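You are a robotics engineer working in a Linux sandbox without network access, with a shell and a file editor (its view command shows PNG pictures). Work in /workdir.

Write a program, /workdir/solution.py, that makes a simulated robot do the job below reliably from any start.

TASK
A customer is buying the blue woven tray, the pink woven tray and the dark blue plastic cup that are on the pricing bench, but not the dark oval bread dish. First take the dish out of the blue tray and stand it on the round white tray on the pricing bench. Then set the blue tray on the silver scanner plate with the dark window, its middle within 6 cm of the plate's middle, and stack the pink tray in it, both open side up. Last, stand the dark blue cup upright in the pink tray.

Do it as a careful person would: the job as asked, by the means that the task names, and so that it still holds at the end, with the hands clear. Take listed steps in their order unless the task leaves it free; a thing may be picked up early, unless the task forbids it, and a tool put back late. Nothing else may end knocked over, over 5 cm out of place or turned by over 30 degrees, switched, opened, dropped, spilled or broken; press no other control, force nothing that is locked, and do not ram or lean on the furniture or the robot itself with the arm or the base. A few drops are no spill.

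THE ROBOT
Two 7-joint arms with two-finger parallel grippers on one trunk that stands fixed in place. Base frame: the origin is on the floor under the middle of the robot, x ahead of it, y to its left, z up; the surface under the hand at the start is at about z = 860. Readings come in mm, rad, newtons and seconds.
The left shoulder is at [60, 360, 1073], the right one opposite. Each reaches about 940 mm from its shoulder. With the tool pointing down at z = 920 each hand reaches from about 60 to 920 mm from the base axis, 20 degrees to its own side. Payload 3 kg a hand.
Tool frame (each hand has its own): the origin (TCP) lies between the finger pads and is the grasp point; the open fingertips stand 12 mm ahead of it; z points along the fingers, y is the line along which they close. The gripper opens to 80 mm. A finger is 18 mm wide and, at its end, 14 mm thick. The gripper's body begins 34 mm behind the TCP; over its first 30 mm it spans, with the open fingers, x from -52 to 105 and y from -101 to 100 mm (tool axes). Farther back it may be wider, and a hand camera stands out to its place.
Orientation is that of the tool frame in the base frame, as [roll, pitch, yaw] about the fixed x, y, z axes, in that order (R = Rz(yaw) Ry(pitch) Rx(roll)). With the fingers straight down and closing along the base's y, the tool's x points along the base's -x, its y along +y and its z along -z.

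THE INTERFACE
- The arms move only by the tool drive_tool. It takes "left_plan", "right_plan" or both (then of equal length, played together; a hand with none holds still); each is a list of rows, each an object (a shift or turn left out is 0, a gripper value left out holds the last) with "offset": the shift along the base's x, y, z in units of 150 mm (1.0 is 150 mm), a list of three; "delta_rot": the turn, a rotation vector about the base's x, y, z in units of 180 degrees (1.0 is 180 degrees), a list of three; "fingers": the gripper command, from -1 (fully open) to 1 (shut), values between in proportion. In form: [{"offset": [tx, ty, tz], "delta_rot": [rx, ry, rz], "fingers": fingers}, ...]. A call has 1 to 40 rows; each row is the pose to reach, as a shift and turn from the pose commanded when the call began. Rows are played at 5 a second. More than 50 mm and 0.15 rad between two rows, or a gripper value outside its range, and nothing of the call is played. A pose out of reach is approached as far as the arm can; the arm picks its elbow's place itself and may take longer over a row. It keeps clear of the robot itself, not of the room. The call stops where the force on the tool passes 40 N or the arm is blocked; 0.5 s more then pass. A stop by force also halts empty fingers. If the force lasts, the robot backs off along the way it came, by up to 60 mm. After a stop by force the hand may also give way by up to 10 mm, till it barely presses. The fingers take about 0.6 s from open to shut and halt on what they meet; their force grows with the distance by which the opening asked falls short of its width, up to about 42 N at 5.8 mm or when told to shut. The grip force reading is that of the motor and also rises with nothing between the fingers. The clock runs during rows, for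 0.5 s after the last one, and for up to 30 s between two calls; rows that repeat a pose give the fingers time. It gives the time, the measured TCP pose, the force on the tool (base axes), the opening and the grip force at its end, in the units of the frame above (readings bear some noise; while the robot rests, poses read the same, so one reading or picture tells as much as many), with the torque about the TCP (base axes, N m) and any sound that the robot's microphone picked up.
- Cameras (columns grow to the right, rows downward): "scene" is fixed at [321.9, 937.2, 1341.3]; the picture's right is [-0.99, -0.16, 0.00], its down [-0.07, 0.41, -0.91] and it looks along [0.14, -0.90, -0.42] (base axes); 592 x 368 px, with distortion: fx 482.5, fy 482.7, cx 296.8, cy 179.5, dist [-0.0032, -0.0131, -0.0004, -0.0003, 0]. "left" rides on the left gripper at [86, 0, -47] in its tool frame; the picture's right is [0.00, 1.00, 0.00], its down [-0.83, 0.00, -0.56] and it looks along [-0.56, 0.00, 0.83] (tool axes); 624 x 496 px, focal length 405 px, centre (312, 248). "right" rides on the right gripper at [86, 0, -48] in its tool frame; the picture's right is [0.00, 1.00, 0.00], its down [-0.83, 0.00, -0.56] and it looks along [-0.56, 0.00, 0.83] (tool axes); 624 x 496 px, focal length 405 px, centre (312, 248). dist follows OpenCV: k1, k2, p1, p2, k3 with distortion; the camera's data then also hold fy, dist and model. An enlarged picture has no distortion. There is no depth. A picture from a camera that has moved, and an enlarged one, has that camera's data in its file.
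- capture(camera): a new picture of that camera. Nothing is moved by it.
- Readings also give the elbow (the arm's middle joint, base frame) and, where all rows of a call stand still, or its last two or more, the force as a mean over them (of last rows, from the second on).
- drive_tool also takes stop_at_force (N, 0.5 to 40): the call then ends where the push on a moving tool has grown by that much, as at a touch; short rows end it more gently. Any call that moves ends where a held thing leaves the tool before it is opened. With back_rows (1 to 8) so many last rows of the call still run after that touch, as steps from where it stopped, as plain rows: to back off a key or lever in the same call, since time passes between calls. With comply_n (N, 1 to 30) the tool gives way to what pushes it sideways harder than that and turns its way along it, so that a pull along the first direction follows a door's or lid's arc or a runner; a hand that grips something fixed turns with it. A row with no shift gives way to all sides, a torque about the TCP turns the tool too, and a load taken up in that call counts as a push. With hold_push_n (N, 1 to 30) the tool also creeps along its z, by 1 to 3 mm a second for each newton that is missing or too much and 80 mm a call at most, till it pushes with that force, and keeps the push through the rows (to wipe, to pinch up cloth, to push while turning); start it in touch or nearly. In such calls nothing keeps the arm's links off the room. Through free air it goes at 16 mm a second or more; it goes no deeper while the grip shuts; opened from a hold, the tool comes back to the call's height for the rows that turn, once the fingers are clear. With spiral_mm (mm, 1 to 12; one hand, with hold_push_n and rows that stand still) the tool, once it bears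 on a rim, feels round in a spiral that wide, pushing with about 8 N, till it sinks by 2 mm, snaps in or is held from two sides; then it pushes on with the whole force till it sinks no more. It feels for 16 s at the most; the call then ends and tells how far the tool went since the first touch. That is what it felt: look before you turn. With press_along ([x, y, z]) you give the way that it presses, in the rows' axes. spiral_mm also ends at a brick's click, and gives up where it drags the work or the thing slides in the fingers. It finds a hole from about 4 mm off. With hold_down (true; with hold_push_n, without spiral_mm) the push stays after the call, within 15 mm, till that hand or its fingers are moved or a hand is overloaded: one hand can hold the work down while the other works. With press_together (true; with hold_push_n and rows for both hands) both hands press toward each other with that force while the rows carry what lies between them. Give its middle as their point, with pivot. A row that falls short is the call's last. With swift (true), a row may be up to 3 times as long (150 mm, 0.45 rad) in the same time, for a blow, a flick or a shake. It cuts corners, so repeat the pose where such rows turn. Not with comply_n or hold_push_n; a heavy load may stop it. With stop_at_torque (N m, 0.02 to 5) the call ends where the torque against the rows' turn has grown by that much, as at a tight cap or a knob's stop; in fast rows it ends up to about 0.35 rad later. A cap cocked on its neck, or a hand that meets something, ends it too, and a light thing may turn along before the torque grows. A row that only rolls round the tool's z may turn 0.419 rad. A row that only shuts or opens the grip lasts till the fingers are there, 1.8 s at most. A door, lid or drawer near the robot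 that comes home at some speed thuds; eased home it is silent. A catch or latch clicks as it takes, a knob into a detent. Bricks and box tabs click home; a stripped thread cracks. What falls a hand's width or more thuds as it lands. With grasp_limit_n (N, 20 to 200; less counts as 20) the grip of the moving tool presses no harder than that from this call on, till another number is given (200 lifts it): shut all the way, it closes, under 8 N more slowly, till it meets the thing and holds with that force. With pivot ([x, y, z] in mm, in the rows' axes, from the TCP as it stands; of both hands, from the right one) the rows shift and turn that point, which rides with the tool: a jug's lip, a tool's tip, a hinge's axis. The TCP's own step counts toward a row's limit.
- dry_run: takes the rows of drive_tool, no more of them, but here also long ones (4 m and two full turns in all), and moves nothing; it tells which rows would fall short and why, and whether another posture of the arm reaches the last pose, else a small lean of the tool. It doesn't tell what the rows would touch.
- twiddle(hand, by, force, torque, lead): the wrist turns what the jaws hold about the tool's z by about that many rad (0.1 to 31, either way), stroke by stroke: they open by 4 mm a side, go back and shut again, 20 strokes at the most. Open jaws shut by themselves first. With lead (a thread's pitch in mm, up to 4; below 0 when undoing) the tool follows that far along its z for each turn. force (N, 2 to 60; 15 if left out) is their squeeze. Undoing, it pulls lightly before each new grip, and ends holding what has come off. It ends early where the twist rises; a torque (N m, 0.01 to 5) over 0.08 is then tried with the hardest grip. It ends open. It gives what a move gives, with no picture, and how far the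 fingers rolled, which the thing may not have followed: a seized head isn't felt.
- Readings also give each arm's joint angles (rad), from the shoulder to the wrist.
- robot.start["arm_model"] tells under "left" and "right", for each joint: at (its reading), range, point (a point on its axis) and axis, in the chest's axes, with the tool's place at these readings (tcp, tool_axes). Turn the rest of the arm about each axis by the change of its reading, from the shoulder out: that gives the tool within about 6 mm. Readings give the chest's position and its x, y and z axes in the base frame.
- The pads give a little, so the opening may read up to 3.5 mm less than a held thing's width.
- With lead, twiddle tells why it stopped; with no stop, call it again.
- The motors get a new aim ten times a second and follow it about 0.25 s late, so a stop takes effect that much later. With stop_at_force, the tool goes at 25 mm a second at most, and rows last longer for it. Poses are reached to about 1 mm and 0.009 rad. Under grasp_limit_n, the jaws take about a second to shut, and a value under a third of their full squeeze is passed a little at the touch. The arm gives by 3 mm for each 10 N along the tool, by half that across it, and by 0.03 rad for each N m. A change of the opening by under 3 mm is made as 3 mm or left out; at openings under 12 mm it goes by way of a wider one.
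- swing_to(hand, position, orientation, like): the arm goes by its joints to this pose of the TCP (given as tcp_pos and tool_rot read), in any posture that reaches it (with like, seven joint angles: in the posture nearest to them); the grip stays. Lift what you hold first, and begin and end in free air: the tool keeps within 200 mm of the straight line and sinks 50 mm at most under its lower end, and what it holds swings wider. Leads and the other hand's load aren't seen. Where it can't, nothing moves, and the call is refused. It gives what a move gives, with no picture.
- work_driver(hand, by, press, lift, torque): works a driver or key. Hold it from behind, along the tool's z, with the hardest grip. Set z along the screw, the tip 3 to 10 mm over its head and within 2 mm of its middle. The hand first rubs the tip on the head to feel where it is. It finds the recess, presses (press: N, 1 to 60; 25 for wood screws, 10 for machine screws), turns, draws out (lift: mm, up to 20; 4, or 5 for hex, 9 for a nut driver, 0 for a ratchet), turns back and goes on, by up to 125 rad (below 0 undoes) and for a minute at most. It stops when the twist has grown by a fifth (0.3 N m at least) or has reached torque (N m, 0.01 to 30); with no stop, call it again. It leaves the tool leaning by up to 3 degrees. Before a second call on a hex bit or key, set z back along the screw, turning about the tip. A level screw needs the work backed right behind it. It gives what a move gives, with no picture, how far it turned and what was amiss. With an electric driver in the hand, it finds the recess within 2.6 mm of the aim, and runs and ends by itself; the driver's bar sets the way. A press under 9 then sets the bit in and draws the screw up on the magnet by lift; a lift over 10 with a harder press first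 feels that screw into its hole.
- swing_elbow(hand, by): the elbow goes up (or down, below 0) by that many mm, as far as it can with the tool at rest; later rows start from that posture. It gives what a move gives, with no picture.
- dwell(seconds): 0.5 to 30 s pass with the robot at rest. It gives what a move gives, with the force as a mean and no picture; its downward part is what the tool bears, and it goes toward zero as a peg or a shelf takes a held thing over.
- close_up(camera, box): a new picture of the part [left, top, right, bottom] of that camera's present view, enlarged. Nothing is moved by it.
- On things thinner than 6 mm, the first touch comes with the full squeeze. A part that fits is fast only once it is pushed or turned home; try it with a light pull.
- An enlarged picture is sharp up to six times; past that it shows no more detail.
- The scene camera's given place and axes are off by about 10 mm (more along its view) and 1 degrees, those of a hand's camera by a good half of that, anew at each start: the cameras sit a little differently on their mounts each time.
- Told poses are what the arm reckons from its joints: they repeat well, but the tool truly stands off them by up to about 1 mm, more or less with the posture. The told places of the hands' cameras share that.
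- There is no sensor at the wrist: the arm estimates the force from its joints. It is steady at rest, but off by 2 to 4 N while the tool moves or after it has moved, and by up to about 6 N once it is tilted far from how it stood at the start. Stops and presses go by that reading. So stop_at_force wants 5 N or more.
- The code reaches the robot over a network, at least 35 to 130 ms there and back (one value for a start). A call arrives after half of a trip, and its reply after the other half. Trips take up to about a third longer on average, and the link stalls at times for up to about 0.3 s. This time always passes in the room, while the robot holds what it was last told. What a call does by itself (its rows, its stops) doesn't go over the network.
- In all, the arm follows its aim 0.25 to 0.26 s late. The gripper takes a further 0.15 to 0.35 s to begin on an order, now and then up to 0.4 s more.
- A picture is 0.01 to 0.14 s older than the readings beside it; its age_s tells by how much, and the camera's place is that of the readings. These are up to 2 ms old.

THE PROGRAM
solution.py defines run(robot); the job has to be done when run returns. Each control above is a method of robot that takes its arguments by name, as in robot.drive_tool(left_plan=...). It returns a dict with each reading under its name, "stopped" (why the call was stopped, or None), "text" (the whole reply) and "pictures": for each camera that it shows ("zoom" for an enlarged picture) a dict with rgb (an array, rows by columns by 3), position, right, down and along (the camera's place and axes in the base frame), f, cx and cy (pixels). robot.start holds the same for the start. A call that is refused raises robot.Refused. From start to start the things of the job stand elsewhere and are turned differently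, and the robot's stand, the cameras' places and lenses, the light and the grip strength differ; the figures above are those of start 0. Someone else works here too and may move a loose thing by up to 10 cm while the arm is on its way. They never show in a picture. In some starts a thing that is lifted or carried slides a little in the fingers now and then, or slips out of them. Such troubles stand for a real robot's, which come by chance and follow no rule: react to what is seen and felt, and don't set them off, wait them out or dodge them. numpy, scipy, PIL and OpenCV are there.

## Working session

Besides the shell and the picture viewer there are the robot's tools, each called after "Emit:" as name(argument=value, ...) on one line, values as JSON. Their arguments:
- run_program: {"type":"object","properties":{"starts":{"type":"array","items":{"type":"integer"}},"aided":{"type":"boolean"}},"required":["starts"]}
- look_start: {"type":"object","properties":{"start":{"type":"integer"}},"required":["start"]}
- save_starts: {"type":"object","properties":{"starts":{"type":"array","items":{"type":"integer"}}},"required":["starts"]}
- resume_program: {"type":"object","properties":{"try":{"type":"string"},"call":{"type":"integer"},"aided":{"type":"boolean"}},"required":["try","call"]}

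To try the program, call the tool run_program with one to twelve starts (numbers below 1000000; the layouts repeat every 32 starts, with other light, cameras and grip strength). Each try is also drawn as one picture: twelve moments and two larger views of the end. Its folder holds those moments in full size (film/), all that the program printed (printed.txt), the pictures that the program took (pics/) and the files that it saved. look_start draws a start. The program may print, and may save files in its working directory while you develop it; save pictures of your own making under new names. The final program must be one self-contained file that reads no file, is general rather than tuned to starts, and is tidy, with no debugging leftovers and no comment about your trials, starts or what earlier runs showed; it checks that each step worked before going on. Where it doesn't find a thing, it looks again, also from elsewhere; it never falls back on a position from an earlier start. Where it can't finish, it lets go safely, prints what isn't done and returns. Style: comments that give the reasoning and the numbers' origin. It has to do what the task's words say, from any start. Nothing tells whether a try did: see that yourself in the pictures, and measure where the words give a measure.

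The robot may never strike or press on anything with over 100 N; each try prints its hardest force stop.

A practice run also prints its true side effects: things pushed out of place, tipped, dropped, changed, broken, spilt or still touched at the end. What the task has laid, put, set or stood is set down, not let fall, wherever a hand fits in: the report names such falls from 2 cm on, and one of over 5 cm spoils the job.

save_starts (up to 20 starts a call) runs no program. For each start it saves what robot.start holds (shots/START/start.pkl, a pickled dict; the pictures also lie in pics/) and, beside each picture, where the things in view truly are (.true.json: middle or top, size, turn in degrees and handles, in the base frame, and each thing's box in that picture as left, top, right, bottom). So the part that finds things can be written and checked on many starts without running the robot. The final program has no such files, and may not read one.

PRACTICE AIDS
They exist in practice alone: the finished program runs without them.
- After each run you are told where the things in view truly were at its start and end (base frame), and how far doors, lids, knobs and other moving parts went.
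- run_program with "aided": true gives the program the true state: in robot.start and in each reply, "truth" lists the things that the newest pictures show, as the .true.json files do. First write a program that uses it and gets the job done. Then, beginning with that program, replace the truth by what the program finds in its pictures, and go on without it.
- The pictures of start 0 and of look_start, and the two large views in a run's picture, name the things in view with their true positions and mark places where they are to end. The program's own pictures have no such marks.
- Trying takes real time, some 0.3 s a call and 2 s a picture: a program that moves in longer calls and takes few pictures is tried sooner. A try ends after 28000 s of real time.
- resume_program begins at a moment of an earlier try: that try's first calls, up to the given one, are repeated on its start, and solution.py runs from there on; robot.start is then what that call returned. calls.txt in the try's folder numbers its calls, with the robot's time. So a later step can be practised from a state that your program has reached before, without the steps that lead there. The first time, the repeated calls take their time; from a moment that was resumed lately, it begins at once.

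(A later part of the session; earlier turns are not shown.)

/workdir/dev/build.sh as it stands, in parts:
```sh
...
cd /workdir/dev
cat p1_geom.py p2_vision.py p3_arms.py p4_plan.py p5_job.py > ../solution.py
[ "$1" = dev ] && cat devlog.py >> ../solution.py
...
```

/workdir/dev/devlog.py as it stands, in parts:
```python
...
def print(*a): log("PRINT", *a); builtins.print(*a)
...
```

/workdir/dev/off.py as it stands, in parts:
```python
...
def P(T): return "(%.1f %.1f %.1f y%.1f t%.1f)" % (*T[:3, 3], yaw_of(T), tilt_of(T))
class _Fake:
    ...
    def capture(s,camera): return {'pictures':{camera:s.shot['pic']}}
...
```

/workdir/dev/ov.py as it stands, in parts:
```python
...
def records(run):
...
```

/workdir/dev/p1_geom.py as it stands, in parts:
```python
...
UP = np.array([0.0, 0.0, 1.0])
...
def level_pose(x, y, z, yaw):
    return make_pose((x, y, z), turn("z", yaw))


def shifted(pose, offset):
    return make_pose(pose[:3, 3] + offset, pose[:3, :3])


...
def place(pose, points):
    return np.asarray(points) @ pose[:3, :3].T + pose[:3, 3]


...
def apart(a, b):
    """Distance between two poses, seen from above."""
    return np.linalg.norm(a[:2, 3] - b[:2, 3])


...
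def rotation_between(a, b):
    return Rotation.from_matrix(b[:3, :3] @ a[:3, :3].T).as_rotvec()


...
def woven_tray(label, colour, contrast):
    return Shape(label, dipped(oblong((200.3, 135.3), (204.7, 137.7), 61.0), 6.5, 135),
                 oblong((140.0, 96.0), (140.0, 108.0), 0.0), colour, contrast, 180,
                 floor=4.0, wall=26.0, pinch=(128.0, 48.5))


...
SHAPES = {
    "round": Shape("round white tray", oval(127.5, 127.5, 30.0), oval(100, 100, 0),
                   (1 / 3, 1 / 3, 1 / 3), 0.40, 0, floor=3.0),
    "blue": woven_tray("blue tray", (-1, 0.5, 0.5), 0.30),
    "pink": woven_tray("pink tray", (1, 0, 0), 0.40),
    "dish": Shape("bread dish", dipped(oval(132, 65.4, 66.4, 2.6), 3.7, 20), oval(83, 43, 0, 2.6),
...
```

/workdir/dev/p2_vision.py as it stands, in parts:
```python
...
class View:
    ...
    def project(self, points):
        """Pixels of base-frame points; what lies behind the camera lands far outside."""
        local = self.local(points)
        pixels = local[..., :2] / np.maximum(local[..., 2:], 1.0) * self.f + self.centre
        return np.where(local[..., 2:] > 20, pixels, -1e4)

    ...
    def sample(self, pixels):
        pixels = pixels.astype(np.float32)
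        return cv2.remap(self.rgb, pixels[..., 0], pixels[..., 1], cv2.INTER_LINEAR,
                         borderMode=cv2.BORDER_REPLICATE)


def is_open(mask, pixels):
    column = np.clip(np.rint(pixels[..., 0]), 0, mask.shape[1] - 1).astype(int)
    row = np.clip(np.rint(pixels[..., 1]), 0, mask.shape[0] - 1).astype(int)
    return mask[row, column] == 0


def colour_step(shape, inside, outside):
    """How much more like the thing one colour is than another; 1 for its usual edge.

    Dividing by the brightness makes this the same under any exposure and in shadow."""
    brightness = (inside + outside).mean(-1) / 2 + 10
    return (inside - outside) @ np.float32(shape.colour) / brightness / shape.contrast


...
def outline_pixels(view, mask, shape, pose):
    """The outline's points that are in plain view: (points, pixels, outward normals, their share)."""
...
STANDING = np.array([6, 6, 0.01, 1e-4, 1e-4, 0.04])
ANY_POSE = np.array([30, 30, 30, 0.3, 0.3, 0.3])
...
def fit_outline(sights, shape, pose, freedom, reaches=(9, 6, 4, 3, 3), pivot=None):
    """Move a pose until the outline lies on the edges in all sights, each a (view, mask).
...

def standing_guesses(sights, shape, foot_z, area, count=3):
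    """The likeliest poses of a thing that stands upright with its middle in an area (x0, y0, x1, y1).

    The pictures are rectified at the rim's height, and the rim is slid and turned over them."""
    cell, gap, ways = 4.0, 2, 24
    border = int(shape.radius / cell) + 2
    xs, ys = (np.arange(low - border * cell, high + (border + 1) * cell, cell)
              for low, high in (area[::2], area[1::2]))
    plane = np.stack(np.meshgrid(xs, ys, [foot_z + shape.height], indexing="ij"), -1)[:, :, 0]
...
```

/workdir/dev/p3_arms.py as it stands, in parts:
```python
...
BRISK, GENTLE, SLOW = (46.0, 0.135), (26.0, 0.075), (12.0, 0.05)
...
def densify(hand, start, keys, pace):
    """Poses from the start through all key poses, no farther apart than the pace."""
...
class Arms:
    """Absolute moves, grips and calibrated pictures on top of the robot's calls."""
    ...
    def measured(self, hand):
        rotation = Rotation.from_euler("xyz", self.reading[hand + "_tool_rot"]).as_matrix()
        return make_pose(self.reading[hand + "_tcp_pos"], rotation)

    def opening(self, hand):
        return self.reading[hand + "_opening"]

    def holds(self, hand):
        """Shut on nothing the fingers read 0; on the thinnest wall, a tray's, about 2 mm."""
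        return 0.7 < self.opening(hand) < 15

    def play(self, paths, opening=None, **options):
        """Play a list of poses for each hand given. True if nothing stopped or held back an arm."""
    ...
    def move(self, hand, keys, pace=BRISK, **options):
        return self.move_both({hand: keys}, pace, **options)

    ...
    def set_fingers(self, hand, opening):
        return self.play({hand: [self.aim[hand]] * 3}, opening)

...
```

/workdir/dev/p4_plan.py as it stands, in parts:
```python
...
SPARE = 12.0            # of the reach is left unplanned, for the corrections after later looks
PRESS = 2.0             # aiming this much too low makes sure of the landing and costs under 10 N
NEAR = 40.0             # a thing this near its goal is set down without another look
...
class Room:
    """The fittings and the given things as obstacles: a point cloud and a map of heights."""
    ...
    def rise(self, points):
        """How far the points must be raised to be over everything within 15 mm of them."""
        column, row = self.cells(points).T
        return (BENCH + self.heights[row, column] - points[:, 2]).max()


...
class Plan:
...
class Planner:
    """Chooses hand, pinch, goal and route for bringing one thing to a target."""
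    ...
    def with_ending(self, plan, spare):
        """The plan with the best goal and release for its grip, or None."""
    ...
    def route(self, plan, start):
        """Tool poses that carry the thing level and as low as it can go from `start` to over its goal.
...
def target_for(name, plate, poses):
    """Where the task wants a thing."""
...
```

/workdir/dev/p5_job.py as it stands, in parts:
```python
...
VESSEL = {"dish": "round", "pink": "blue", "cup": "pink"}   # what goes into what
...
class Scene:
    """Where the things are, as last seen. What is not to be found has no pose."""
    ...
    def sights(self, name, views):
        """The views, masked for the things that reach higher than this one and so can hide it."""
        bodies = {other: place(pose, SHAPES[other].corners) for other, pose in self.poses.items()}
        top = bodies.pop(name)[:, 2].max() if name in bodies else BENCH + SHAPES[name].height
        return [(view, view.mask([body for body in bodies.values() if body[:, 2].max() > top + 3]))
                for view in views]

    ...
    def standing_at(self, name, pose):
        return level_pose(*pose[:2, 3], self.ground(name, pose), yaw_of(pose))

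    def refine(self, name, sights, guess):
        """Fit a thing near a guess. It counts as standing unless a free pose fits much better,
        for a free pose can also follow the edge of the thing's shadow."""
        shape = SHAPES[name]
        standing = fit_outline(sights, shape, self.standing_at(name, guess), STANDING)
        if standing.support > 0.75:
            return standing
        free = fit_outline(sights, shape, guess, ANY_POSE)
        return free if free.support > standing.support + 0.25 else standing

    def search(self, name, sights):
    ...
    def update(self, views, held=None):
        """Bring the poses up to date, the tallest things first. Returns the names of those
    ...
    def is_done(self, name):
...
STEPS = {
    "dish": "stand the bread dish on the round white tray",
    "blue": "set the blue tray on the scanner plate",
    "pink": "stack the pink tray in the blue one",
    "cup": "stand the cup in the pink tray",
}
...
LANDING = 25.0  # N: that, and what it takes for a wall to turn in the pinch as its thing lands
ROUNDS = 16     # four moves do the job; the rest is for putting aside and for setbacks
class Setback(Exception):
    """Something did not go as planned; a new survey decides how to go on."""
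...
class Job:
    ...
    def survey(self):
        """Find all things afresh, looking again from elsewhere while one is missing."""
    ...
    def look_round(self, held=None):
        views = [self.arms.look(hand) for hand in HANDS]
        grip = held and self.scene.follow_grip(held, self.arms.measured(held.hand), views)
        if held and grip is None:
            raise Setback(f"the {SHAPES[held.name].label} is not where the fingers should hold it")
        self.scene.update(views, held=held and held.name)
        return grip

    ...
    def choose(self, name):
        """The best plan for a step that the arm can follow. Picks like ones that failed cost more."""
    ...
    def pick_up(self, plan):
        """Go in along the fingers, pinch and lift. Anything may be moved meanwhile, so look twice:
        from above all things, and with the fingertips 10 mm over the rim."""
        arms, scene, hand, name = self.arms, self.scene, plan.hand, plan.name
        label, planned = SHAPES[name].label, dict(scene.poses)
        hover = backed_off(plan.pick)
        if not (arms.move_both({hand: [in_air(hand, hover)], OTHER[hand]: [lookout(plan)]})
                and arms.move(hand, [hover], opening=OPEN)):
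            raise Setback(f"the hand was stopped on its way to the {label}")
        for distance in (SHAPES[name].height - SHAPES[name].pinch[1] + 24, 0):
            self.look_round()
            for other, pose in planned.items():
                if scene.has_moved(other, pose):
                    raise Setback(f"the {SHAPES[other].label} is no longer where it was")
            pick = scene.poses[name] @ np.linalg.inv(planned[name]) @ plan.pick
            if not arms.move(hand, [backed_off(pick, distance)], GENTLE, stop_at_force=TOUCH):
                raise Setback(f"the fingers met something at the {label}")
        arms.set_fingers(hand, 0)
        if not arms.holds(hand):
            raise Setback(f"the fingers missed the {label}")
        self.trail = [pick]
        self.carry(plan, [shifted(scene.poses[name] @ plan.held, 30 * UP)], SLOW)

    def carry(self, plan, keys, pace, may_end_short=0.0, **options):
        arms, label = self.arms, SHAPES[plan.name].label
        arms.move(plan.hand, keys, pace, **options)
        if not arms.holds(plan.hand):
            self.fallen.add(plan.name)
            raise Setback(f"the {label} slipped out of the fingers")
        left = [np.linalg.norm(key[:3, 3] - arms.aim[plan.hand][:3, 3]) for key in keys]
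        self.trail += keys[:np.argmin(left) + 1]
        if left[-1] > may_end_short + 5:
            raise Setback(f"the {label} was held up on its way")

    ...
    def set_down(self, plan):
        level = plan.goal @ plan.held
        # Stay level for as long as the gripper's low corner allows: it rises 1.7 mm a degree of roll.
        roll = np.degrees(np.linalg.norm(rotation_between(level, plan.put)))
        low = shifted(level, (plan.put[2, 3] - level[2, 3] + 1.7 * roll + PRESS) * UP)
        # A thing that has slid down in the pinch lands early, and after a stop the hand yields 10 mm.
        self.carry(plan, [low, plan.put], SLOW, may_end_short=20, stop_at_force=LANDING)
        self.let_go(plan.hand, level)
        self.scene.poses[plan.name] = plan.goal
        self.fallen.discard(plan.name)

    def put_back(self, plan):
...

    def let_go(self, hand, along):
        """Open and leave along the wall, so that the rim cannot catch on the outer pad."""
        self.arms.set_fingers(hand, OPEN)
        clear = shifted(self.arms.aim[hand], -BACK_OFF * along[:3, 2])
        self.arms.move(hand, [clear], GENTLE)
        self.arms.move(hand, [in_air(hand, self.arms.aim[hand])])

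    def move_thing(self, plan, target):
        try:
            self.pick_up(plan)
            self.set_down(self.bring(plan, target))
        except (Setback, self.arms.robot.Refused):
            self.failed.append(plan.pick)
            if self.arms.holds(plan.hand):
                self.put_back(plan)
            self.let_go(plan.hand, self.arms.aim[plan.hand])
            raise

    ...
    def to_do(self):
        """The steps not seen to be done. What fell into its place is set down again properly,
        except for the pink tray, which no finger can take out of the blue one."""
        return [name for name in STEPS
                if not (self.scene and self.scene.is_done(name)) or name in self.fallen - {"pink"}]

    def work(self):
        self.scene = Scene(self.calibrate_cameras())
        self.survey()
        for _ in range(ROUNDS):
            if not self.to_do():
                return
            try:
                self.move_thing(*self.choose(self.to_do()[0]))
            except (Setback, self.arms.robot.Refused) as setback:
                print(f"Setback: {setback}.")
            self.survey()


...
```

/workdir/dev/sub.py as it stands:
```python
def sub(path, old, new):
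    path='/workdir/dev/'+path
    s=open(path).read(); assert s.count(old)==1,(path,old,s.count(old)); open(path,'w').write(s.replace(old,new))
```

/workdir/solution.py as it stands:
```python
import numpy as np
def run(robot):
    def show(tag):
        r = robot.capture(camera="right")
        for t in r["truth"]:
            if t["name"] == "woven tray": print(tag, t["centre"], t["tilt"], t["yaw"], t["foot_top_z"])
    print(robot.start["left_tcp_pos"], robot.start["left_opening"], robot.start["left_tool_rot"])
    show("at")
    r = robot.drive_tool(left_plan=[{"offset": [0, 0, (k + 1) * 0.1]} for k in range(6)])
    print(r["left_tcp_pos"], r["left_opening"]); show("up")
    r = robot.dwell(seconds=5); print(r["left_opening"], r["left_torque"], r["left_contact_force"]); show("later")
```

```bash
cd /workdir/dev; cat > e5.py <<'EOF'
def run(robot):
    arms=Arms(robot); h='left'
    def truth():
        return robot.capture(camera='right')['truth']+robot.capture(camera='left')['truth']
    poses={'round':level_pose(400,-50,860,0),'blue':level_pose(711,-49,862,83),'dish':level_pose(384,-48,863,90),'cup':level_pose(334,380,860,0),'pink':level_pose(659,327,890,167)}
    plate=level_pose(710,-50,862,0)
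    pl=Planner(plate,poses,'pink',target_for('pink',plate,poses))
    plan=pl.with_ending(Plan(0,'pink',h,np.linalg.inv(poses['pink'])@arms.aim[h],arms.aim[h]),0)
    rows=densify(h,arms.aim[h],pl.route(plan,poses['pink']),GENTLE)
    for i in range(0,len(rows),2):
        arms.play({h:rows[i:i+2]})
        t=[t for t in truth() if t['name']=='woven tray']
        t=max(t,key=lambda t:t['centre'][1])
        print(i,arms.reading['time_s'],arms.reading['left_tcp_pos'],arms.opening(h),arms.reading['left_gripper_force'],t['centre'],t['tilt'],place(np.linalg.inv(arms.measured(h)),t['centre']).round(0),arms.reading['left_torque'])
EOF
cat p1_geom.py p2_vision.py p3_arms.py p4_plan.py e5.py > ../solution.py
```

```text
(no output)
```

Emit:
resume_program(try="014_start23", call=77, aided=true)

```text
start 23: the program ran to its end; ended at 146 s after 66 calls; force stops 0; side effects: none; picture: runs/016_start23/film.png
truly, at the start (base frame, mm): bread dish middle [550.0, -360.0, 898.0], turned 0.0 degrees; round tray middle [400.0, -50.0, 876.0], turned -90.0 degrees; woven tray middle [550.0, -360.0, 891.0], turned -90.0 degrees; scanner plate top [710.0, -50.0, 862.0], turned -90.0 degrees; woven tray middle [659.0, 325.0, 891.0], turned 77.0 degrees; plastic cup middle [334.0, 380.0, 910.0], turned -169.0 degrees; new tray top [659.0, 325.0, 864.0], turned 77.0 degrees; promotion sticker middle [592.0, -545.0, 861.0], turned -94.0 degrees; print key middle [863.0, -378.0, 949.0], slid to -0.0 (shut 0.0, open 3.0)
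truly, at the end (base frame, mm): bread dish middle [384.0, -48.0, 897.0], turned 90.0 degrees; round tray middle [400.0, -50.0, 876.0], turned -90.0 degrees; woven tray middle [711.0, -50.0, 894.0], turned -7.0 degrees; scanner plate top [710.0, -50.0, 862.0], turned -90.0 degrees; woven tray middle [661.0, 317.0, 892.0], turned 95.0 degrees; plastic cup middle [334.0, 380.0, 910.0], turned -169.0 degrees; new tray top [661.0, 317.0, 864.0], turned 95.0 degrees; barcode scanner trigger middle [957.0, 125.0, 985.0], turned to -0.0 degrees (shut 0.0, open 12.0); price checker switch middle [975.0, -30.0, 900.0], turned to 12.0 degrees (shut -12.0, open 12.0); clear key middle [975.0, -85.0, 900.0], slid to -0.0 (shut 0.0, open 3.0); barcode scanner middle [990.0, 125.0, 956.0], turned -90.0 degrees
truly, parts that move: print key slides from 0 (shut) to 3 (open) mm: -0 at the start, -0 to -0 on the way, -0 at the end; barcode scanner trigger turns from 0 (shut) to 12 (open) degrees: -0 at the start, -0 to -0 on the way, -0 at the end; price checker switch turns from -12 (shut) to 12 (open) degrees: 12 at the start, 12 to 12 on the way, 12 at the end; printer lid turns from 0 (shut) to 95 (open) degrees: -0 at the start, -0 to -0 on the way, -0 at the end; clear key slides from 0 (shut) to 3 (open) mm: -0 at the start, -0 to -0 on the way, -0 at the end
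0 120.4 [689.9, 450.8, 977.0] 1.8 41.7 [659.0, 327.0, 958.0] 1 [ -2. 106.  73.] [0.39, -0.32, 0.08]
2 121.6 [682.0, 442.9, 1002.0] 1.8 42.7 [659.0, 317.0, 982.0] 1 [ -2. 106.  74.] [0.29, -0.31, 0.04]
4 122.8 [667.3, 426.0, 1026.8] 4.9 42.2 [662.0, 315.0, 935.0] 27 [ -3.  60. 131.] [-0.15, 0.02, -0.01]
6 124.2 [652.0, 406.2, 1045.3] 0.0 32.8 [661.0, 317.0, 892.0] 1 [ -1.  14. 177.] [0.06, -0.02, 0.16]
8 125.5 [637.2, 384.4, 1045.6] 0.0 32.8 [661.0, 317.0, 892.0] 0 [  6.  -3. 169.] [-0.05, -0.14, 0.09]
10 126.8 [623.1, 360.8, 1045.1] 0.0 32.9 [661.0, 317.0, 892.0] 0 [ 17. -18. 162.] [0.17, 0.0, -0.02]
12 128.0 [610.1, 333.8, 1045.7] 0.0 32.3 [661.0, 317.0, 892.0] 0 [ 35. -32. 156.] [-0.03, -0.1, -0.11]
14 129.2 [597.4, 305.5, 1045.1] 0.0 32.5 [661.0, 317.0, 892.0] 0 [ 57. -40. 151.] [0.03, -0.03, -0.14]
16 130.4 [587.1, 274.6, 1045.5] 0.0 32.7 [661.0, 317.0, 892.0] 0 [ 81. -45. 149.] [0.15, -0.06, -0.05]
18 131.8 [578.5, 241.0, 1045.7] 0.0 32.8 [661.0, 317.0, 892.0] 0 [110. -46. 148.] [-0.03, 0.07, 0.24]
20 133.0 [571.4, 207.9, 1044.8] 0.0 32.6 [661.0, 317.0, 892.0] 0 [138. -40. 150.] [0.06, -0.14, 0.12]
22 134.3 [566.6, 172.8, 1045.0] 0.0 32.3 [661.0, 317.0, 892.0] 0 [168. -30. 155.] [0.06, -0.01, 0.09]
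24 135.5 [565.1, 137.0, 1045.0] 0.0 32.6 [661.0, 317.0, 892.0] 0 [195. -14. 164.] [-0.18, 0.03, 0.02]
26 136.7 [565.5, 109.3, 1044.9] 0.0 31.9 [661.0, 317.0, 892.0] 0 [218.  -5. 168.] [0.09, -0.14, 0.21]
28 137.8 [567.7, 90.8, 1045.7] 0.0 32.3 [661.0, 317.0, 892.0] 0 [236. -10. 166.] [0.03, -0.08, 0.16]
30 139.0 [570.9, 72.1, 1045.8] 0.0 32.4 [661.0, 317.0, 892.0] 0 [254. -15. 164.] [0.24, 0.03, 0.17]
32 140.2 [573.6, 53.9, 1045.2] 0.0 32.8 [661.0, 317.0, 892.0] 0 [272. -19. 161.] [0.09, -0.05, 0.14]
34 141.4 [576.0, 34.3, 1045.1] 0.0 32.8 [661.0, 317.0, 892.0] 0 [291. -23. 159.] [0.02, 0.02, 0.0]
36 142.6 [578.1, 15.7, 1044.9] 0.0 32.4 [661.0, 317.0, 892.0] 0 [310. -27. 157.] [-0.04, 0.02, 0.06]
38 143.8 [581.1, -2.9, 1044.7] 0.0 33.0 [661.0, 317.0, 892.0] 0 [328. -31. 154.] [0.24, -0.14, 0.06]
40 144.9 [584.0, -21.1, 1043.7] 0.0 32.8 [661.0, 317.0, 892.0] 0 [345. -35. 151.] [0.11, -0.15, 0.07]
42 146.1 [584.9, -31.5, 1044.1] 0.0 32.5 [661.0, 317.0, 892.0] 0 [356. -38. 150.] [0.07, -0.1, -0.13]
```

```bash
cd /workdir; for r in 014_start24 011_start5; do echo == $r; grep -B7 -A7 "left the tool" runs/$r/out.txt | grep -v "^ see\|^    true $" | cut -c1-200; done; echo == 013_start16; grep -B4 -A2 -m1 "op 2.2 " runs/013_start16/out.txt | cut -c1-200
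```

```text
== 014_start24
  #51 t75.0 r n3 [600.7, -537.8, 908.7] F [-1.8, 2.9, 1.7] op 43.9 0.1 
  #52 t76.6 r n3 [600.6, -537.7, 908.7] F [-1.6, 3.1, 1.8] op 1.8 27.5 
  #53 t78.0 r n4 [601.6, -538.0, 939.1] F [-0.8, 2.5, -2.1] op 1.8 27.6 
 grip blue d [-0.   0.1  0.7] [-1.  -0.  -0.1] centre [ 600.9 -410.8  919.4] y0.3 t1.0 sup 1.00
    true tray 600,-411,884 y0 t1
  #56 t82.1 r n21 [594.3, -515.8, 1033.5] F [-0.5, 3.0, -2.2] op 0.0 21.1 stopped in row 6 (right hand): the held thing left the tool; the commanded pose is now the measured one
  #57 t83.9 r n3 [594.3, -515.3, 1033.9] F [-0.8, 2.9, -2.2] op 43.6 0.0 
  #58 t85.3 r n4 [591.7, -547.9, 1096.4] F [-2.0, 0.6, -0.2] op 43.6 0.0 
  #59 t86.3 r n2 [591.4, -547.2, 1120.6] F [-1.7, 1.6, 0.5] op 43.6 0.0 
PRINT Setback: the blue tray slipped out of the fingers.
    true tray 604,-414,860 y3 t0
PLAN blue right c4.2 pick (642.2 -539.6 908.5 y-176.9 t154.0) goal (805.4 -100.1 862.0 y-82.8 t0.0) put (682.2 -145.9 908.5 y97.2 t159.0) 
== 011_start5
  #67 t113.4 l n5 [440.7, 358.8, 908.6] F [-1.1, -1.2, 0.5] op 44.1 0.1 
  #68 t115.3 l n3 [440.5, 359.1, 909.3] F [-1.7, -1.2, 0.2] op 1.7 31.9 
  #69 t116.7 l n4 [440.5, 359.0, 938.0] F [-0.1, -0.6, -4.5] op 1.7 31.7 
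 grip pink d [ 1.   0.3 -0.4] [ 0.  -0.7 -0.5] centre [568.3 359.4 919.1] y90.5 t0.8
    true tray 567,360,883 y91 t1
  #72 t120.0 l n32 [490.3, 244.6, 994.0] F [-1.8, 1.0, 0.3] op 0.0 22.1 stopped in row 10 (left hand): the held thing left the tool; the commanded pose is now the measured one
PRINT Setback: the pink tray slipped out of the fingers.
  #73 t121.6 l n3 [490.3, 244.6, 994.0] F [-1.6, 1.1, 0.0] op 44.1 0.1 
  #74 t123.6 l n7 [459.6, 245.3, 1119.9] F [-0.6, -1.2, -1.0] op 44.1 0.0 
    true tray 609,283,860 y96 t0
  #78 dry left hand would fall short: row 6, 7 (row 6: the arm is stretched; short by 25.0 mm and 0.122 rad; another posture of the arm reaches the last pose)
  #79 dry left hand would fall short: row 6, 7 (row 6: the arm is stretched; short by 15.0 mm and 0.07 rad; another posture of the arm reaches the last pose)
== 013_start16
  #101 t146.0 l n4 [377.4, 364.7, 976.0] F [-0.5, -1.0, -2.8] op 4.5 36.6 
 grip cup d [ 0.4 -0.6  0.6] [-0.  -0.4  0.1] centre [360.5 335.6 941.2] y-0.4 t0.4
 see#103 round 400,-50,860 y-0 t0 [0.74 1.00] | pink 699,-48,867 y90 t0 [1.00 1.00] | dish 381,-50,863 y90 t0 [1.00 0.77]
    true cup 361,336,890 y134 t0
  #104 t153.6 l n30 [715.9, -18.7, 1033.2] F [-0.9, -0.8, -2.5] op 2.2 35.8 
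 grip cup d [-0. -0.  0.] [-0. -0. -0.] centre [699.2 -47.9 998.5] y-0.4 t0.1
 see#106 round 399,-50,860 y-0 t0 [0.74 0.98] | pink 724,-60,867 y80 t0 [0.80 0.88] | dish 381,-50,863 y90 t0 [1.00 0.78]
```

```bash
cd /workdir/dev; cat > ed1.py <<'EOF'
from sub import sub
sub('p1_geom.py','"pink": woven_tray("pink tray", (1, 0, 0), 0.40),','"pink": woven_tray("pink tray", (2, -0.5, -0.5), 0.45),')
EOF
python3 ed1.py; cat > t13.py <<'EOF'
# replay every update of the given runs from its recorded "before" state; print where the result differs, and supports
__name__='x'
exec(open('/workdir/dev/ov.py').read())
import glob
sup={n:[] for n in SHAPES}
for d in sorted(sum((glob.glob('/workdir/runs/%s*'%a) for a in sys.argv[1:]),[])):
    run=os.path.basename(d)
    if not os.path.exists(d+'/shots.pkl'): continue
    for r,views in records(run):
        if 'update' not in r or r['n']>130: continue
        sc=Scene(r['plate']); sc.poses=dict(r['before'])
        doubt=sc.update(views,held=r['held'])
        msg=[]
        for n in SHAPES:
            a,b=sc.poses.get(n),r['after'].get(n)
            if (a is None)!=(b is None) or (a is not None and np.linalg.norm(a[:3,3]-b[:3,3])>2.5): msg.append('%s now %s was %s'%(n,a is not None and P(a),b is not None and P(b)))
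            if a is not None and n!=r['held']:
                f=fit_outline(sc.sights(n,views),SHAPES[n],a,STANDING*1e-2,(3,))
                if f.shown>.3: sup[n].append(f.support)
        if msg or doubt: print(run,r['n'],doubt or '',*msg)
for n,v in sup.items(): print(n,len(v),np.percentile(v,[0,2,10,50]))
EOF
time python3 t13.py 014_start14 014_start16 014_start18 014_start2[124] 014_start6 2>&1 | cut -c1-200 | tail -50
```

```text
014_start14 18  pink now (666.9 473.6 860.0 y68.9 t0.0) was (601.3 -359.5 860.0 y0.0 t0.0)
014_start14 23 {'pink'} pink now (601.4 -359.9 859.4 y0.0 t0.2) was (598.7 -357.5 865.0 y0.0 t0.0)
014_start14 26 {'pink'} pink now False was (598.5 -356.0 865.0 y-0.1 t0.0)
014_start14 31 {'pink'}
014_start14 67  blue now (757.3 -4.2 862.0 y90.0 t0.0) was (759.9 -5.3 862.0 y90.0 t0.0) pink now (666.7 473.7 860.0 y68.8 t0.0) was (756.2 -3.4 867.0 y90.0 t0.0)
round 159 [0.77 0.81 0.92 1.  ]
blue 77 [0.89 0.92 0.98 1.  ]
pink 108 [0.42 0.73 0.8  1.  ]
dish 145 [0.68 0.7  0.73 0.78]
cup 109 [0.7  0.86 0.95 0.99]
real	0m39.222s
user	0m42.441s
sys	0m2.160s
```

```bash
cd /workdir/dev; cat > t14.py <<'EOF'
__name__='x'
exec(open('/workdir/dev/ov.py').read())
import glob
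W=[((1,0,0),.4),((1.6,-.3,-.3),.42),((2,-.5,-.5),.45),((2,-.5,-.5),.40),((2,-1,0),.45),((2,0,-1),.45)]
own=[[] for w in W]; wrong=[[] for w in W]
for d in sorted(sum((glob.glob('/workdir/runs/%s*'%a) for a in sys.argv[1:]),[])):
    run=os.path.basename(d)
    if not os.path.exists(d+'/shots.pkl') or run in('014_start14','014_start23','013_start16'): continue
    for r,views in records(run)[::2]:
        if 'update' not in r or r['n']>130 or 'pink' not in r['after'] or r['held']=='pink': continue
        sc=Scene(r['plate']); sc.poses=dict(r['after'])
        for i,(c,k) in enumerate(W):
            SHAPES['pink'].colour,SHAPES['pink'].contrast=c,k
            f=fit_outline(sc.sights('pink',views),SHAPES['pink'],sc.poses['pink'],STANDING)
            if f.shown>.3: own[i].append(f.support)
            if not sc.is_done('pink') and r['held']!='blue':
                f=fit_outline(sc.sights('blue',views),SHAPES['pink'],sc.poses['blue'],STANDING)
                if f.shown>.3: wrong[i].append(f.support)
for w,a,b in zip(W,own,wrong): print(w,len(a),np.percentile(a,[0,2,10,50]),np.percentile(b,[50,90,100]))
EOF
time python3 t14.py 013 014
```

```text
((1, 0, 0), 0.4) 125 [0.82 0.86 0.98 1.  ] [0.96 1.   1.  ]
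((1.6, -0.3, -0.3), 0.42) 125 [0.82 0.86 0.99 1.  ] [0.93 0.99 1.  ]
((2, -0.5, -0.5), 0.45) 125 [0.83 0.86 0.99 1.  ] [0.76 0.89 0.99]
((2, -0.5, -0.5), 0.4) 125 [0.84 0.87 0.99 1.  ] [0.81 0.91 0.99]
((2, -1, 0), 0.45) 125 [0.82 0.86 0.99 1.  ] [0.86 0.94 1.  ]
((2, 0, -1), 0.45) 125 [0.84 0.86 0.99 1.  ] [0.66 0.83 0.97]
real	0m10.884s
user	0m10.567s
sys	0m0.488s
```

```bash
cd /workdir/dev; cat > t15.py <<'EOF'
__name__='x'
exec(open('/workdir/dev/ov.py').read())
import glob
res={n:[] for n in SHAPES}
for d in sorted(sum((glob.glob('/workdir/runs/%s*'%a) for a in sys.argv[1:]),[])):
    run=os.path.basename(d)
    if not os.path.exists(d+'/shots.pkl') or run in('014_start14','014_start23','013_start16'): continue
    for r,views in records(run)[::2]:
        if 'update' not in r or r['n']>130: continue
        sc=Scene(r['plate']); sc.poses=dict(r['after'])
        for n in sc.poses:
            if n==r['held'] or (n=='blue' and sc.is_done('pink')): continue
            for v,m in sc.sights(n,views):
                pts,px,nm,share=outline_pixels(v,m,SHAPES[n],sc.poses[n])
                if share<.3: continue
                c=v.sample((px-3*nm)[None])[0]
                b=(c@[-1,.5,.5])/(c.mean(1)+10)
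                res[n].append(np.percentile(b,[10,50,90]))
for n,v in res.items(): v=np.array(v); print(n,len(v),'p10',np.percentile(v[:,0],[0,5,50]),'med',np.percentile(v[:,1],[0,5,50,95,100]),'p90',np.percentile(v[:,2],[50,95,100]))
EOF
time python3 t15.py 011 013 014
```

```text
round 353 p10 [-0.11 -0.07 -0.03] med [-0.08 -0.06 -0.02  0.02  0.12] p90 [-0.01  0.02  0.13]
blue 121 p10 [0.04 0.1  0.16] med [0.09 0.13 0.18 0.22 0.34] p90 [0.2  0.25 0.35]
pink 245 p10 [-0.14 -0.12 -0.07] med [-0.12 -0.11 -0.06 -0.01  0.07] p90 [-0.05 -0.    0.08]
dish 332 p10 [-0.18 -0.15 -0.11] med [-0.17 -0.13 -0.09 -0.03  0.11] p90 [-0.05  0.01  0.13]
cup 166 p10 [-0.06  0.08  0.28] med [0.13 0.18 0.36 0.59 0.71] p90 [0.56 0.64 0.74]
real	0m5.814s
user	0m4.846s
sys	0m1.111s
```

```bash
cd /workdir/dev; cat > ed1.py <<'EOF'
from sub import sub
sub('p2_vision.py','''def standing_guesses(''','''def looks_blue(sights, shape, pose):
    """Whether a vessel is blue inside. The two trays have one outline and both have pale lips,
    but just inside, red falls 30 % short in the blue one and not at all in the pink."""
    points = place(pose, shape.rim * (0.88, 0.88, 1))
    colours = np.vstack([view.sample(pixels[None])[0][is_open(mask, pixels)]
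                         for view, mask in sights for pixels in [view.project(points)]])
    return np.mean(colours @ (-1, 0.5, 0.5) > 0.12 * colours.mean(1)) > 0.5 if len(colours) else False


def standing_guesses(''')
sub('p5_job.py','''        standing = fit_outline(sights, shape, self.standing_at(name, guess), STANDING)
        if standing.support > 0.75:
            return standing
        free = fit_outline(sights, shape, guess, ANY_POSE)
        return free if free.support > standing.support + 0.25 else standing
''','''        fit = fit_outline(sights, shape, self.standing_at(name, guess), STANDING)
        if fit.support < 0.75:
            free = fit_outline(sights, shape, guess, ANY_POSE)
            fit = free if free.support > fit.support + 0.25 else fit
        mistaken = name == "pink" and looks_blue(sights, shape, fit.pose)
        return replace(fit, support=0.0, points=0) if mistaken else fit
''')
EOF
python3 ed1.py; sed -i 's/pts,px,nm,share=outline_pixels(v,m,SHAPES\[n\],sc.poses\[n\])/pts,px,nm,share=outline_pixels(v,m,SHAPES[n],sc.poses[n]); px=v.project(place(sc.poses[n],SHAPES[n].rim*(.88,.88,1))); px=px[is_open(m,px)]; nm=0/; s/if share<.3: continue/if share<.3 or len(px)<3: continue/' t15.py; python3 t15.py 011 013 014
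```

```text
round 353 p10 [-0.11 -0.09 -0.05] med [-0.11 -0.08 -0.04  0.01  0.11] p90 [-0.03  0.02  0.12]
blue 119 p10 [0.07 0.13 0.19] med [0.12 0.16 0.21 0.26 0.35] p90 [0.23 0.29 0.36]
pink 245 p10 [-0.16 -0.15 -0.1 ] med [-0.15 -0.13 -0.09 -0.03  0.05] p90 [-0.07  0.04  0.08]
dish 332 p10 [-0.18 -0.16 -0.11] med [-0.17 -0.14 -0.09 -0.05  0.08] p90 [-0.06 -0.02  0.12]
cup 151 p10 [0.1  0.18 0.4 ] med [0.42 0.48 0.57 0.62 0.72] p90 [0.6  0.71 0.76]
```

```bash
cd /workdir/dev; python3 - <<'EOF'
import re
s=open('p2_vision.py').read()
a=s.index('def looks_blue'); b=s.index('def standing_guesses(')
s=s[:a]+'''def blueness(sights, pose):
    """How much bluer a tray's inside is than its surroundings: 0.8 for the blue one, -0.2 for the pink.

    Both have one outline and a pale lip, so their edges alone do not tell them apart."""
    steps = [0.0]
    for view, mask in sights:
        pixels = view.project(np.array([place(pose, SHAPES["blue"].rim * (k, k, 1)) for k in (0.88, 1.12)]))
        steps += list(colour_step(SHAPES["blue"], *view.sample(pixels))[is_open(mask, pixels).all(0)])
    return np.median(steps)


'''+s[b:]
open('p2_vision.py','w').write(s)
from sub import sub
sub('p5_job.py','looks_blue(sights, shape, fit.pose)','blueness(sights, fit.pose) > 0.3')
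EOF
cat > t15.py <<'EOF'
__name__='x'
exec(open('/workdir/dev/ov.py').read())
import glob
res={n:[] for n in ('blue','pink')}
for d in sorted(sum((glob.glob('/workdir/runs/%s*'%a) for a in sys.argv[1:]),[])):
    run=os.path.basename(d)
    if not os.path.exists(d+'/shots.pkl') or run in('014_start14','014_start23','013_start16'): continue
    for r,views in records(run):
        if 'update' not in r or r['n']>130: continue
        sc=Scene(r['plate']); sc.poses=dict(r['after'])
        for n in res:
            if n not in sc.poses or n==r['held'] or (n=='blue' and sc.is_done('pink')): continue
            s=sc.sights(n,views)
            if fit_outline(s,SHAPES[n],sc.poses[n],STANDING,(3,)).shown>.2: res[n].append(blueness(s,sc.poses[n]))
for n,v in res.items(): print(n,len(v),np.percentile(v,[0,1,5,50,95,99,100]))
EOF
python3 t15.py 011 013 014
```

```text
blue 264 [0.5  0.51 0.66 0.98 1.03 1.09 1.12]
pink 401 [-0.35 -0.34 -0.3  -0.18 -0.03  0.11  0.18]
```

```bash
cd /workdir/dev; cat > ed1.py <<'EOF'
from sub import sub
sub('p2_vision.py','0.8 for the blue one, -0.2 for the pink','about 1 if it is blue, -0.2 if pink')
sub('p5_job.py','blueness(sights, fit.pose) > 0.3','blueness(sights, fit.pose) > 0.35')
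s=open('p5_job.py').read()
a=s.index('    def carry(self, plan, keys'); b=s.index('    def let_go(')
s=s[:a]+'''    def move_held(self, plan, keys, pace, may_end_short=0.0, **options):
        arms, label = self.arms, SHAPES[plan.name].label
        arms.move(plan.hand, keys, pace, **options)
        if not arms.holds(plan.hand):
            raise Setback(f"the {label} slipped out of the fingers")
        left = [np.linalg.norm(key[:3, 3] - arms.aim[plan.hand][:3, 3]) for key in keys]
        self.trail += keys[:np.argmin(left) + 1]
        if left[-1] > may_end_short + 5:
            raise Setback(f"the {label} was held up on its way")

    def carry(self, plan, route):
        """Follow a route in stages of 80 mm; False as soon as the opening tells that the thing has
        slid or sagged, for a tray that hangs from its lip would sweep the bench."""
        width = self.arms.opening(plan.hand)
        for stage in range(0, len(route), 4):
            self.move_held(plan, route[stage:stage + 4], GENTLE)
            if abs(self.arms.opening(plan.hand) - width) > 0.8:
                return False
        return True

    def bring(self, plan, target):
        """Carry the held thing over its goal, looking again at both after every long way."""
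        scene, name = self.scene, plan.name
        for _ in range(8):
            known = dict(scene.poses)
            plan = replace(plan, cost=0, pick=self.arms.aim[plan.hand], held=self.look_round(plan))
            if plan.held[2, 3] > SHAPES[name].height:
                raise Setback(f"the {SHAPES[name].label} has slid down to the fingertips")
            if VESSEL.get(name, name) not in scene.poses and not target.aside:
                raise Setback(f"the {SHAPES[VESSEL[name]].label} is no longer where it was")
            poses = {**known, **scene.poses}
            target = replace(target, goals=[(0, plan.goal)]) if target.aside else target_for(name, scene.plate, poses)
            planner = Planner(scene.plate, poses, name, target)
            plan = planner.with_ending(plan, SPARE / 2) or planner.with_ending(plan, 0)
            route = plan and planner.route(plan, poses[name])
            if not route:
                break
            if self.carry(plan, route) and apart(plan.goal, poses[name]) <= NEAR:
                return plan
        raise Setback(f"there is no clear way for the {SHAPES[name].label}")

    def set_down(self, plan):
        level = plan.goal @ plan.held
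        # Stay level for as long as the gripper's low corner allows: it rises 1.7 mm a degree of roll.
        roll = np.degrees(np.linalg.norm(rotation_between(level, plan.put)))
        low = shifted(level, (plan.put[2, 3] - level[2, 3] + 1.7 * roll + PRESS) * UP)
        # A thing that has slid down in the pinch lands early, and after a stop the hand yields 10 mm.
        self.move_held(plan, [low, plan.put], SLOW, may_end_short=20, stop_at_force=LANDING)
        self.let_go(plan.hand, level)
        self.scene.poses[plan.name] = plan.goal

    def put_back(self, plan):
        """Return the held thing the way it came. If that fails, or if it hangs from its lip (over
        4 mm thick) and would be dragged far, lower it onto what is under it."""
        arms, scene, hand, name = self.arms, self.scene, plan.hand, plan.name
        rest, to_thing = self.trail[0], np.linalg.inv(plan.held)
        dragged = name != "cup" and arms.opening(hand) > 4 and len(self.trail) > 14
        if dragged or not arms.move(hand, [arms.aim[hand]] + self.trail[:0:-1], GENTLE):
            room = Room(scene.plate, {other: pose for other, pose in scene.poses.items() if other != name})
            rest = shifted(arms.aim[hand], room.rise(place(arms.aim[hand] @ to_thing, SHAPES[name].skin)) * UP)
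        if arms.holds(hand):
            arms.move(hand, [rest], SLOW, stop_at_force=LANDING)
        scene.poses[name] = rest @ to_thing

'''+s[b:]
open('p5_job.py','w').write(s)
sub('p5_job.py','self.carry(plan, [shifted(scene.poses[name] @ plan.held, 30 * UP)], SLOW)','self.move_held(plan, [shifted(scene.poses[name] @ plan.held, 30 * UP)], SLOW)')
sub('p5_job.py','''            self.set_down(self.bring(plan, target))
        except (Setback, self.arms.robot.Refused):
            self.failed.append(plan.pick)
''','''            self.set_down(self.bring(plan, target))
            self.fallen.discard(plan.name)
        except (Setback, self.arms.robot.Refused):
            self.failed.append(plan.pick)
            self.fallen.add(plan.name)
''')
sub('p5_job.py','''        for _ in range(ROUNDS):
            if not self.to_do():
                return
            try:
                self.move_thing(*self.choose(self.to_do()[0]))
            except (Setback, self.arms.robot.Refused) as setback:
                print(f"Setback: {setback}.")
            self.survey()
''','''        idle = 0    # rounds on end in which there was nothing to try
        for _ in range(ROUNDS):
            if not self.to_do() or idle == 3:
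                return
            name, idle = self.to_do()[0], idle + 1
            self.fallen.discard(name)
            try:
                choice = self.choose(name)
                idle = 0
                self.move_thing(*choice)
            except (Setback, self.arms.robot.Refused) as setback:
                print(f"Setback: {setback}.")
            self.survey()
''')
sub('p5_job.py','''            self.fallen.discard(plan.name)
        except''','''        except''')
EOF
python3 ed1.py
cat > drop.py <<'EOF'


# ======== dev: forced drops
import random
_rnd = random.Random(_time.time())
DROPS = {n: _rnd.random() ** 1.5 for n in STEPS if _rnd.random() < DROP_P.get(n, 0)}
_carry = Job.carry
def _dropping(self, plan, route):
    if plan.name in DROPS and len(route) > 8:
        k = int(DROPS.pop(plan.name) * len(route)) + 1
        if not _carry(self, plan, route[:k]): return False
        print("FORCED DROP", plan.name, k, len(route), P(self.arms.aim[plan.hand] @ np.linalg.inv(plan.held)))
        self.arms.set_fingers(plan.hand, 30); self.arms.play({plan.hand: [self.arms.aim[plan.hand]] * 3}); self.arms.set_fingers(plan.hand, 0)
        route = route[k - 1:]
    return _carry(self, plan, route)
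Job.carry = _dropping
EOF
cat > build.sh <<'EOF'
#!/bin/bash
# ./build.sh [dev ["{'cup':1}"]]
cd /workdir/dev
cat p1_geom.py p2_vision.py p3_arms.py p4_plan.py p5_job.py > ../solution.py
[ "$1" = dev ] && cat devlog.py >> ../solution.py
[ -n "$2" ] && { echo "DROP_P = $2" >> ../solution.py; cat drop.py >> ../solution.py; }
python3 -m py_compile ../solution.py && wc -l ../solution.py
EOF
./build.sh dev
```

```text
1382 ../solution.py
```

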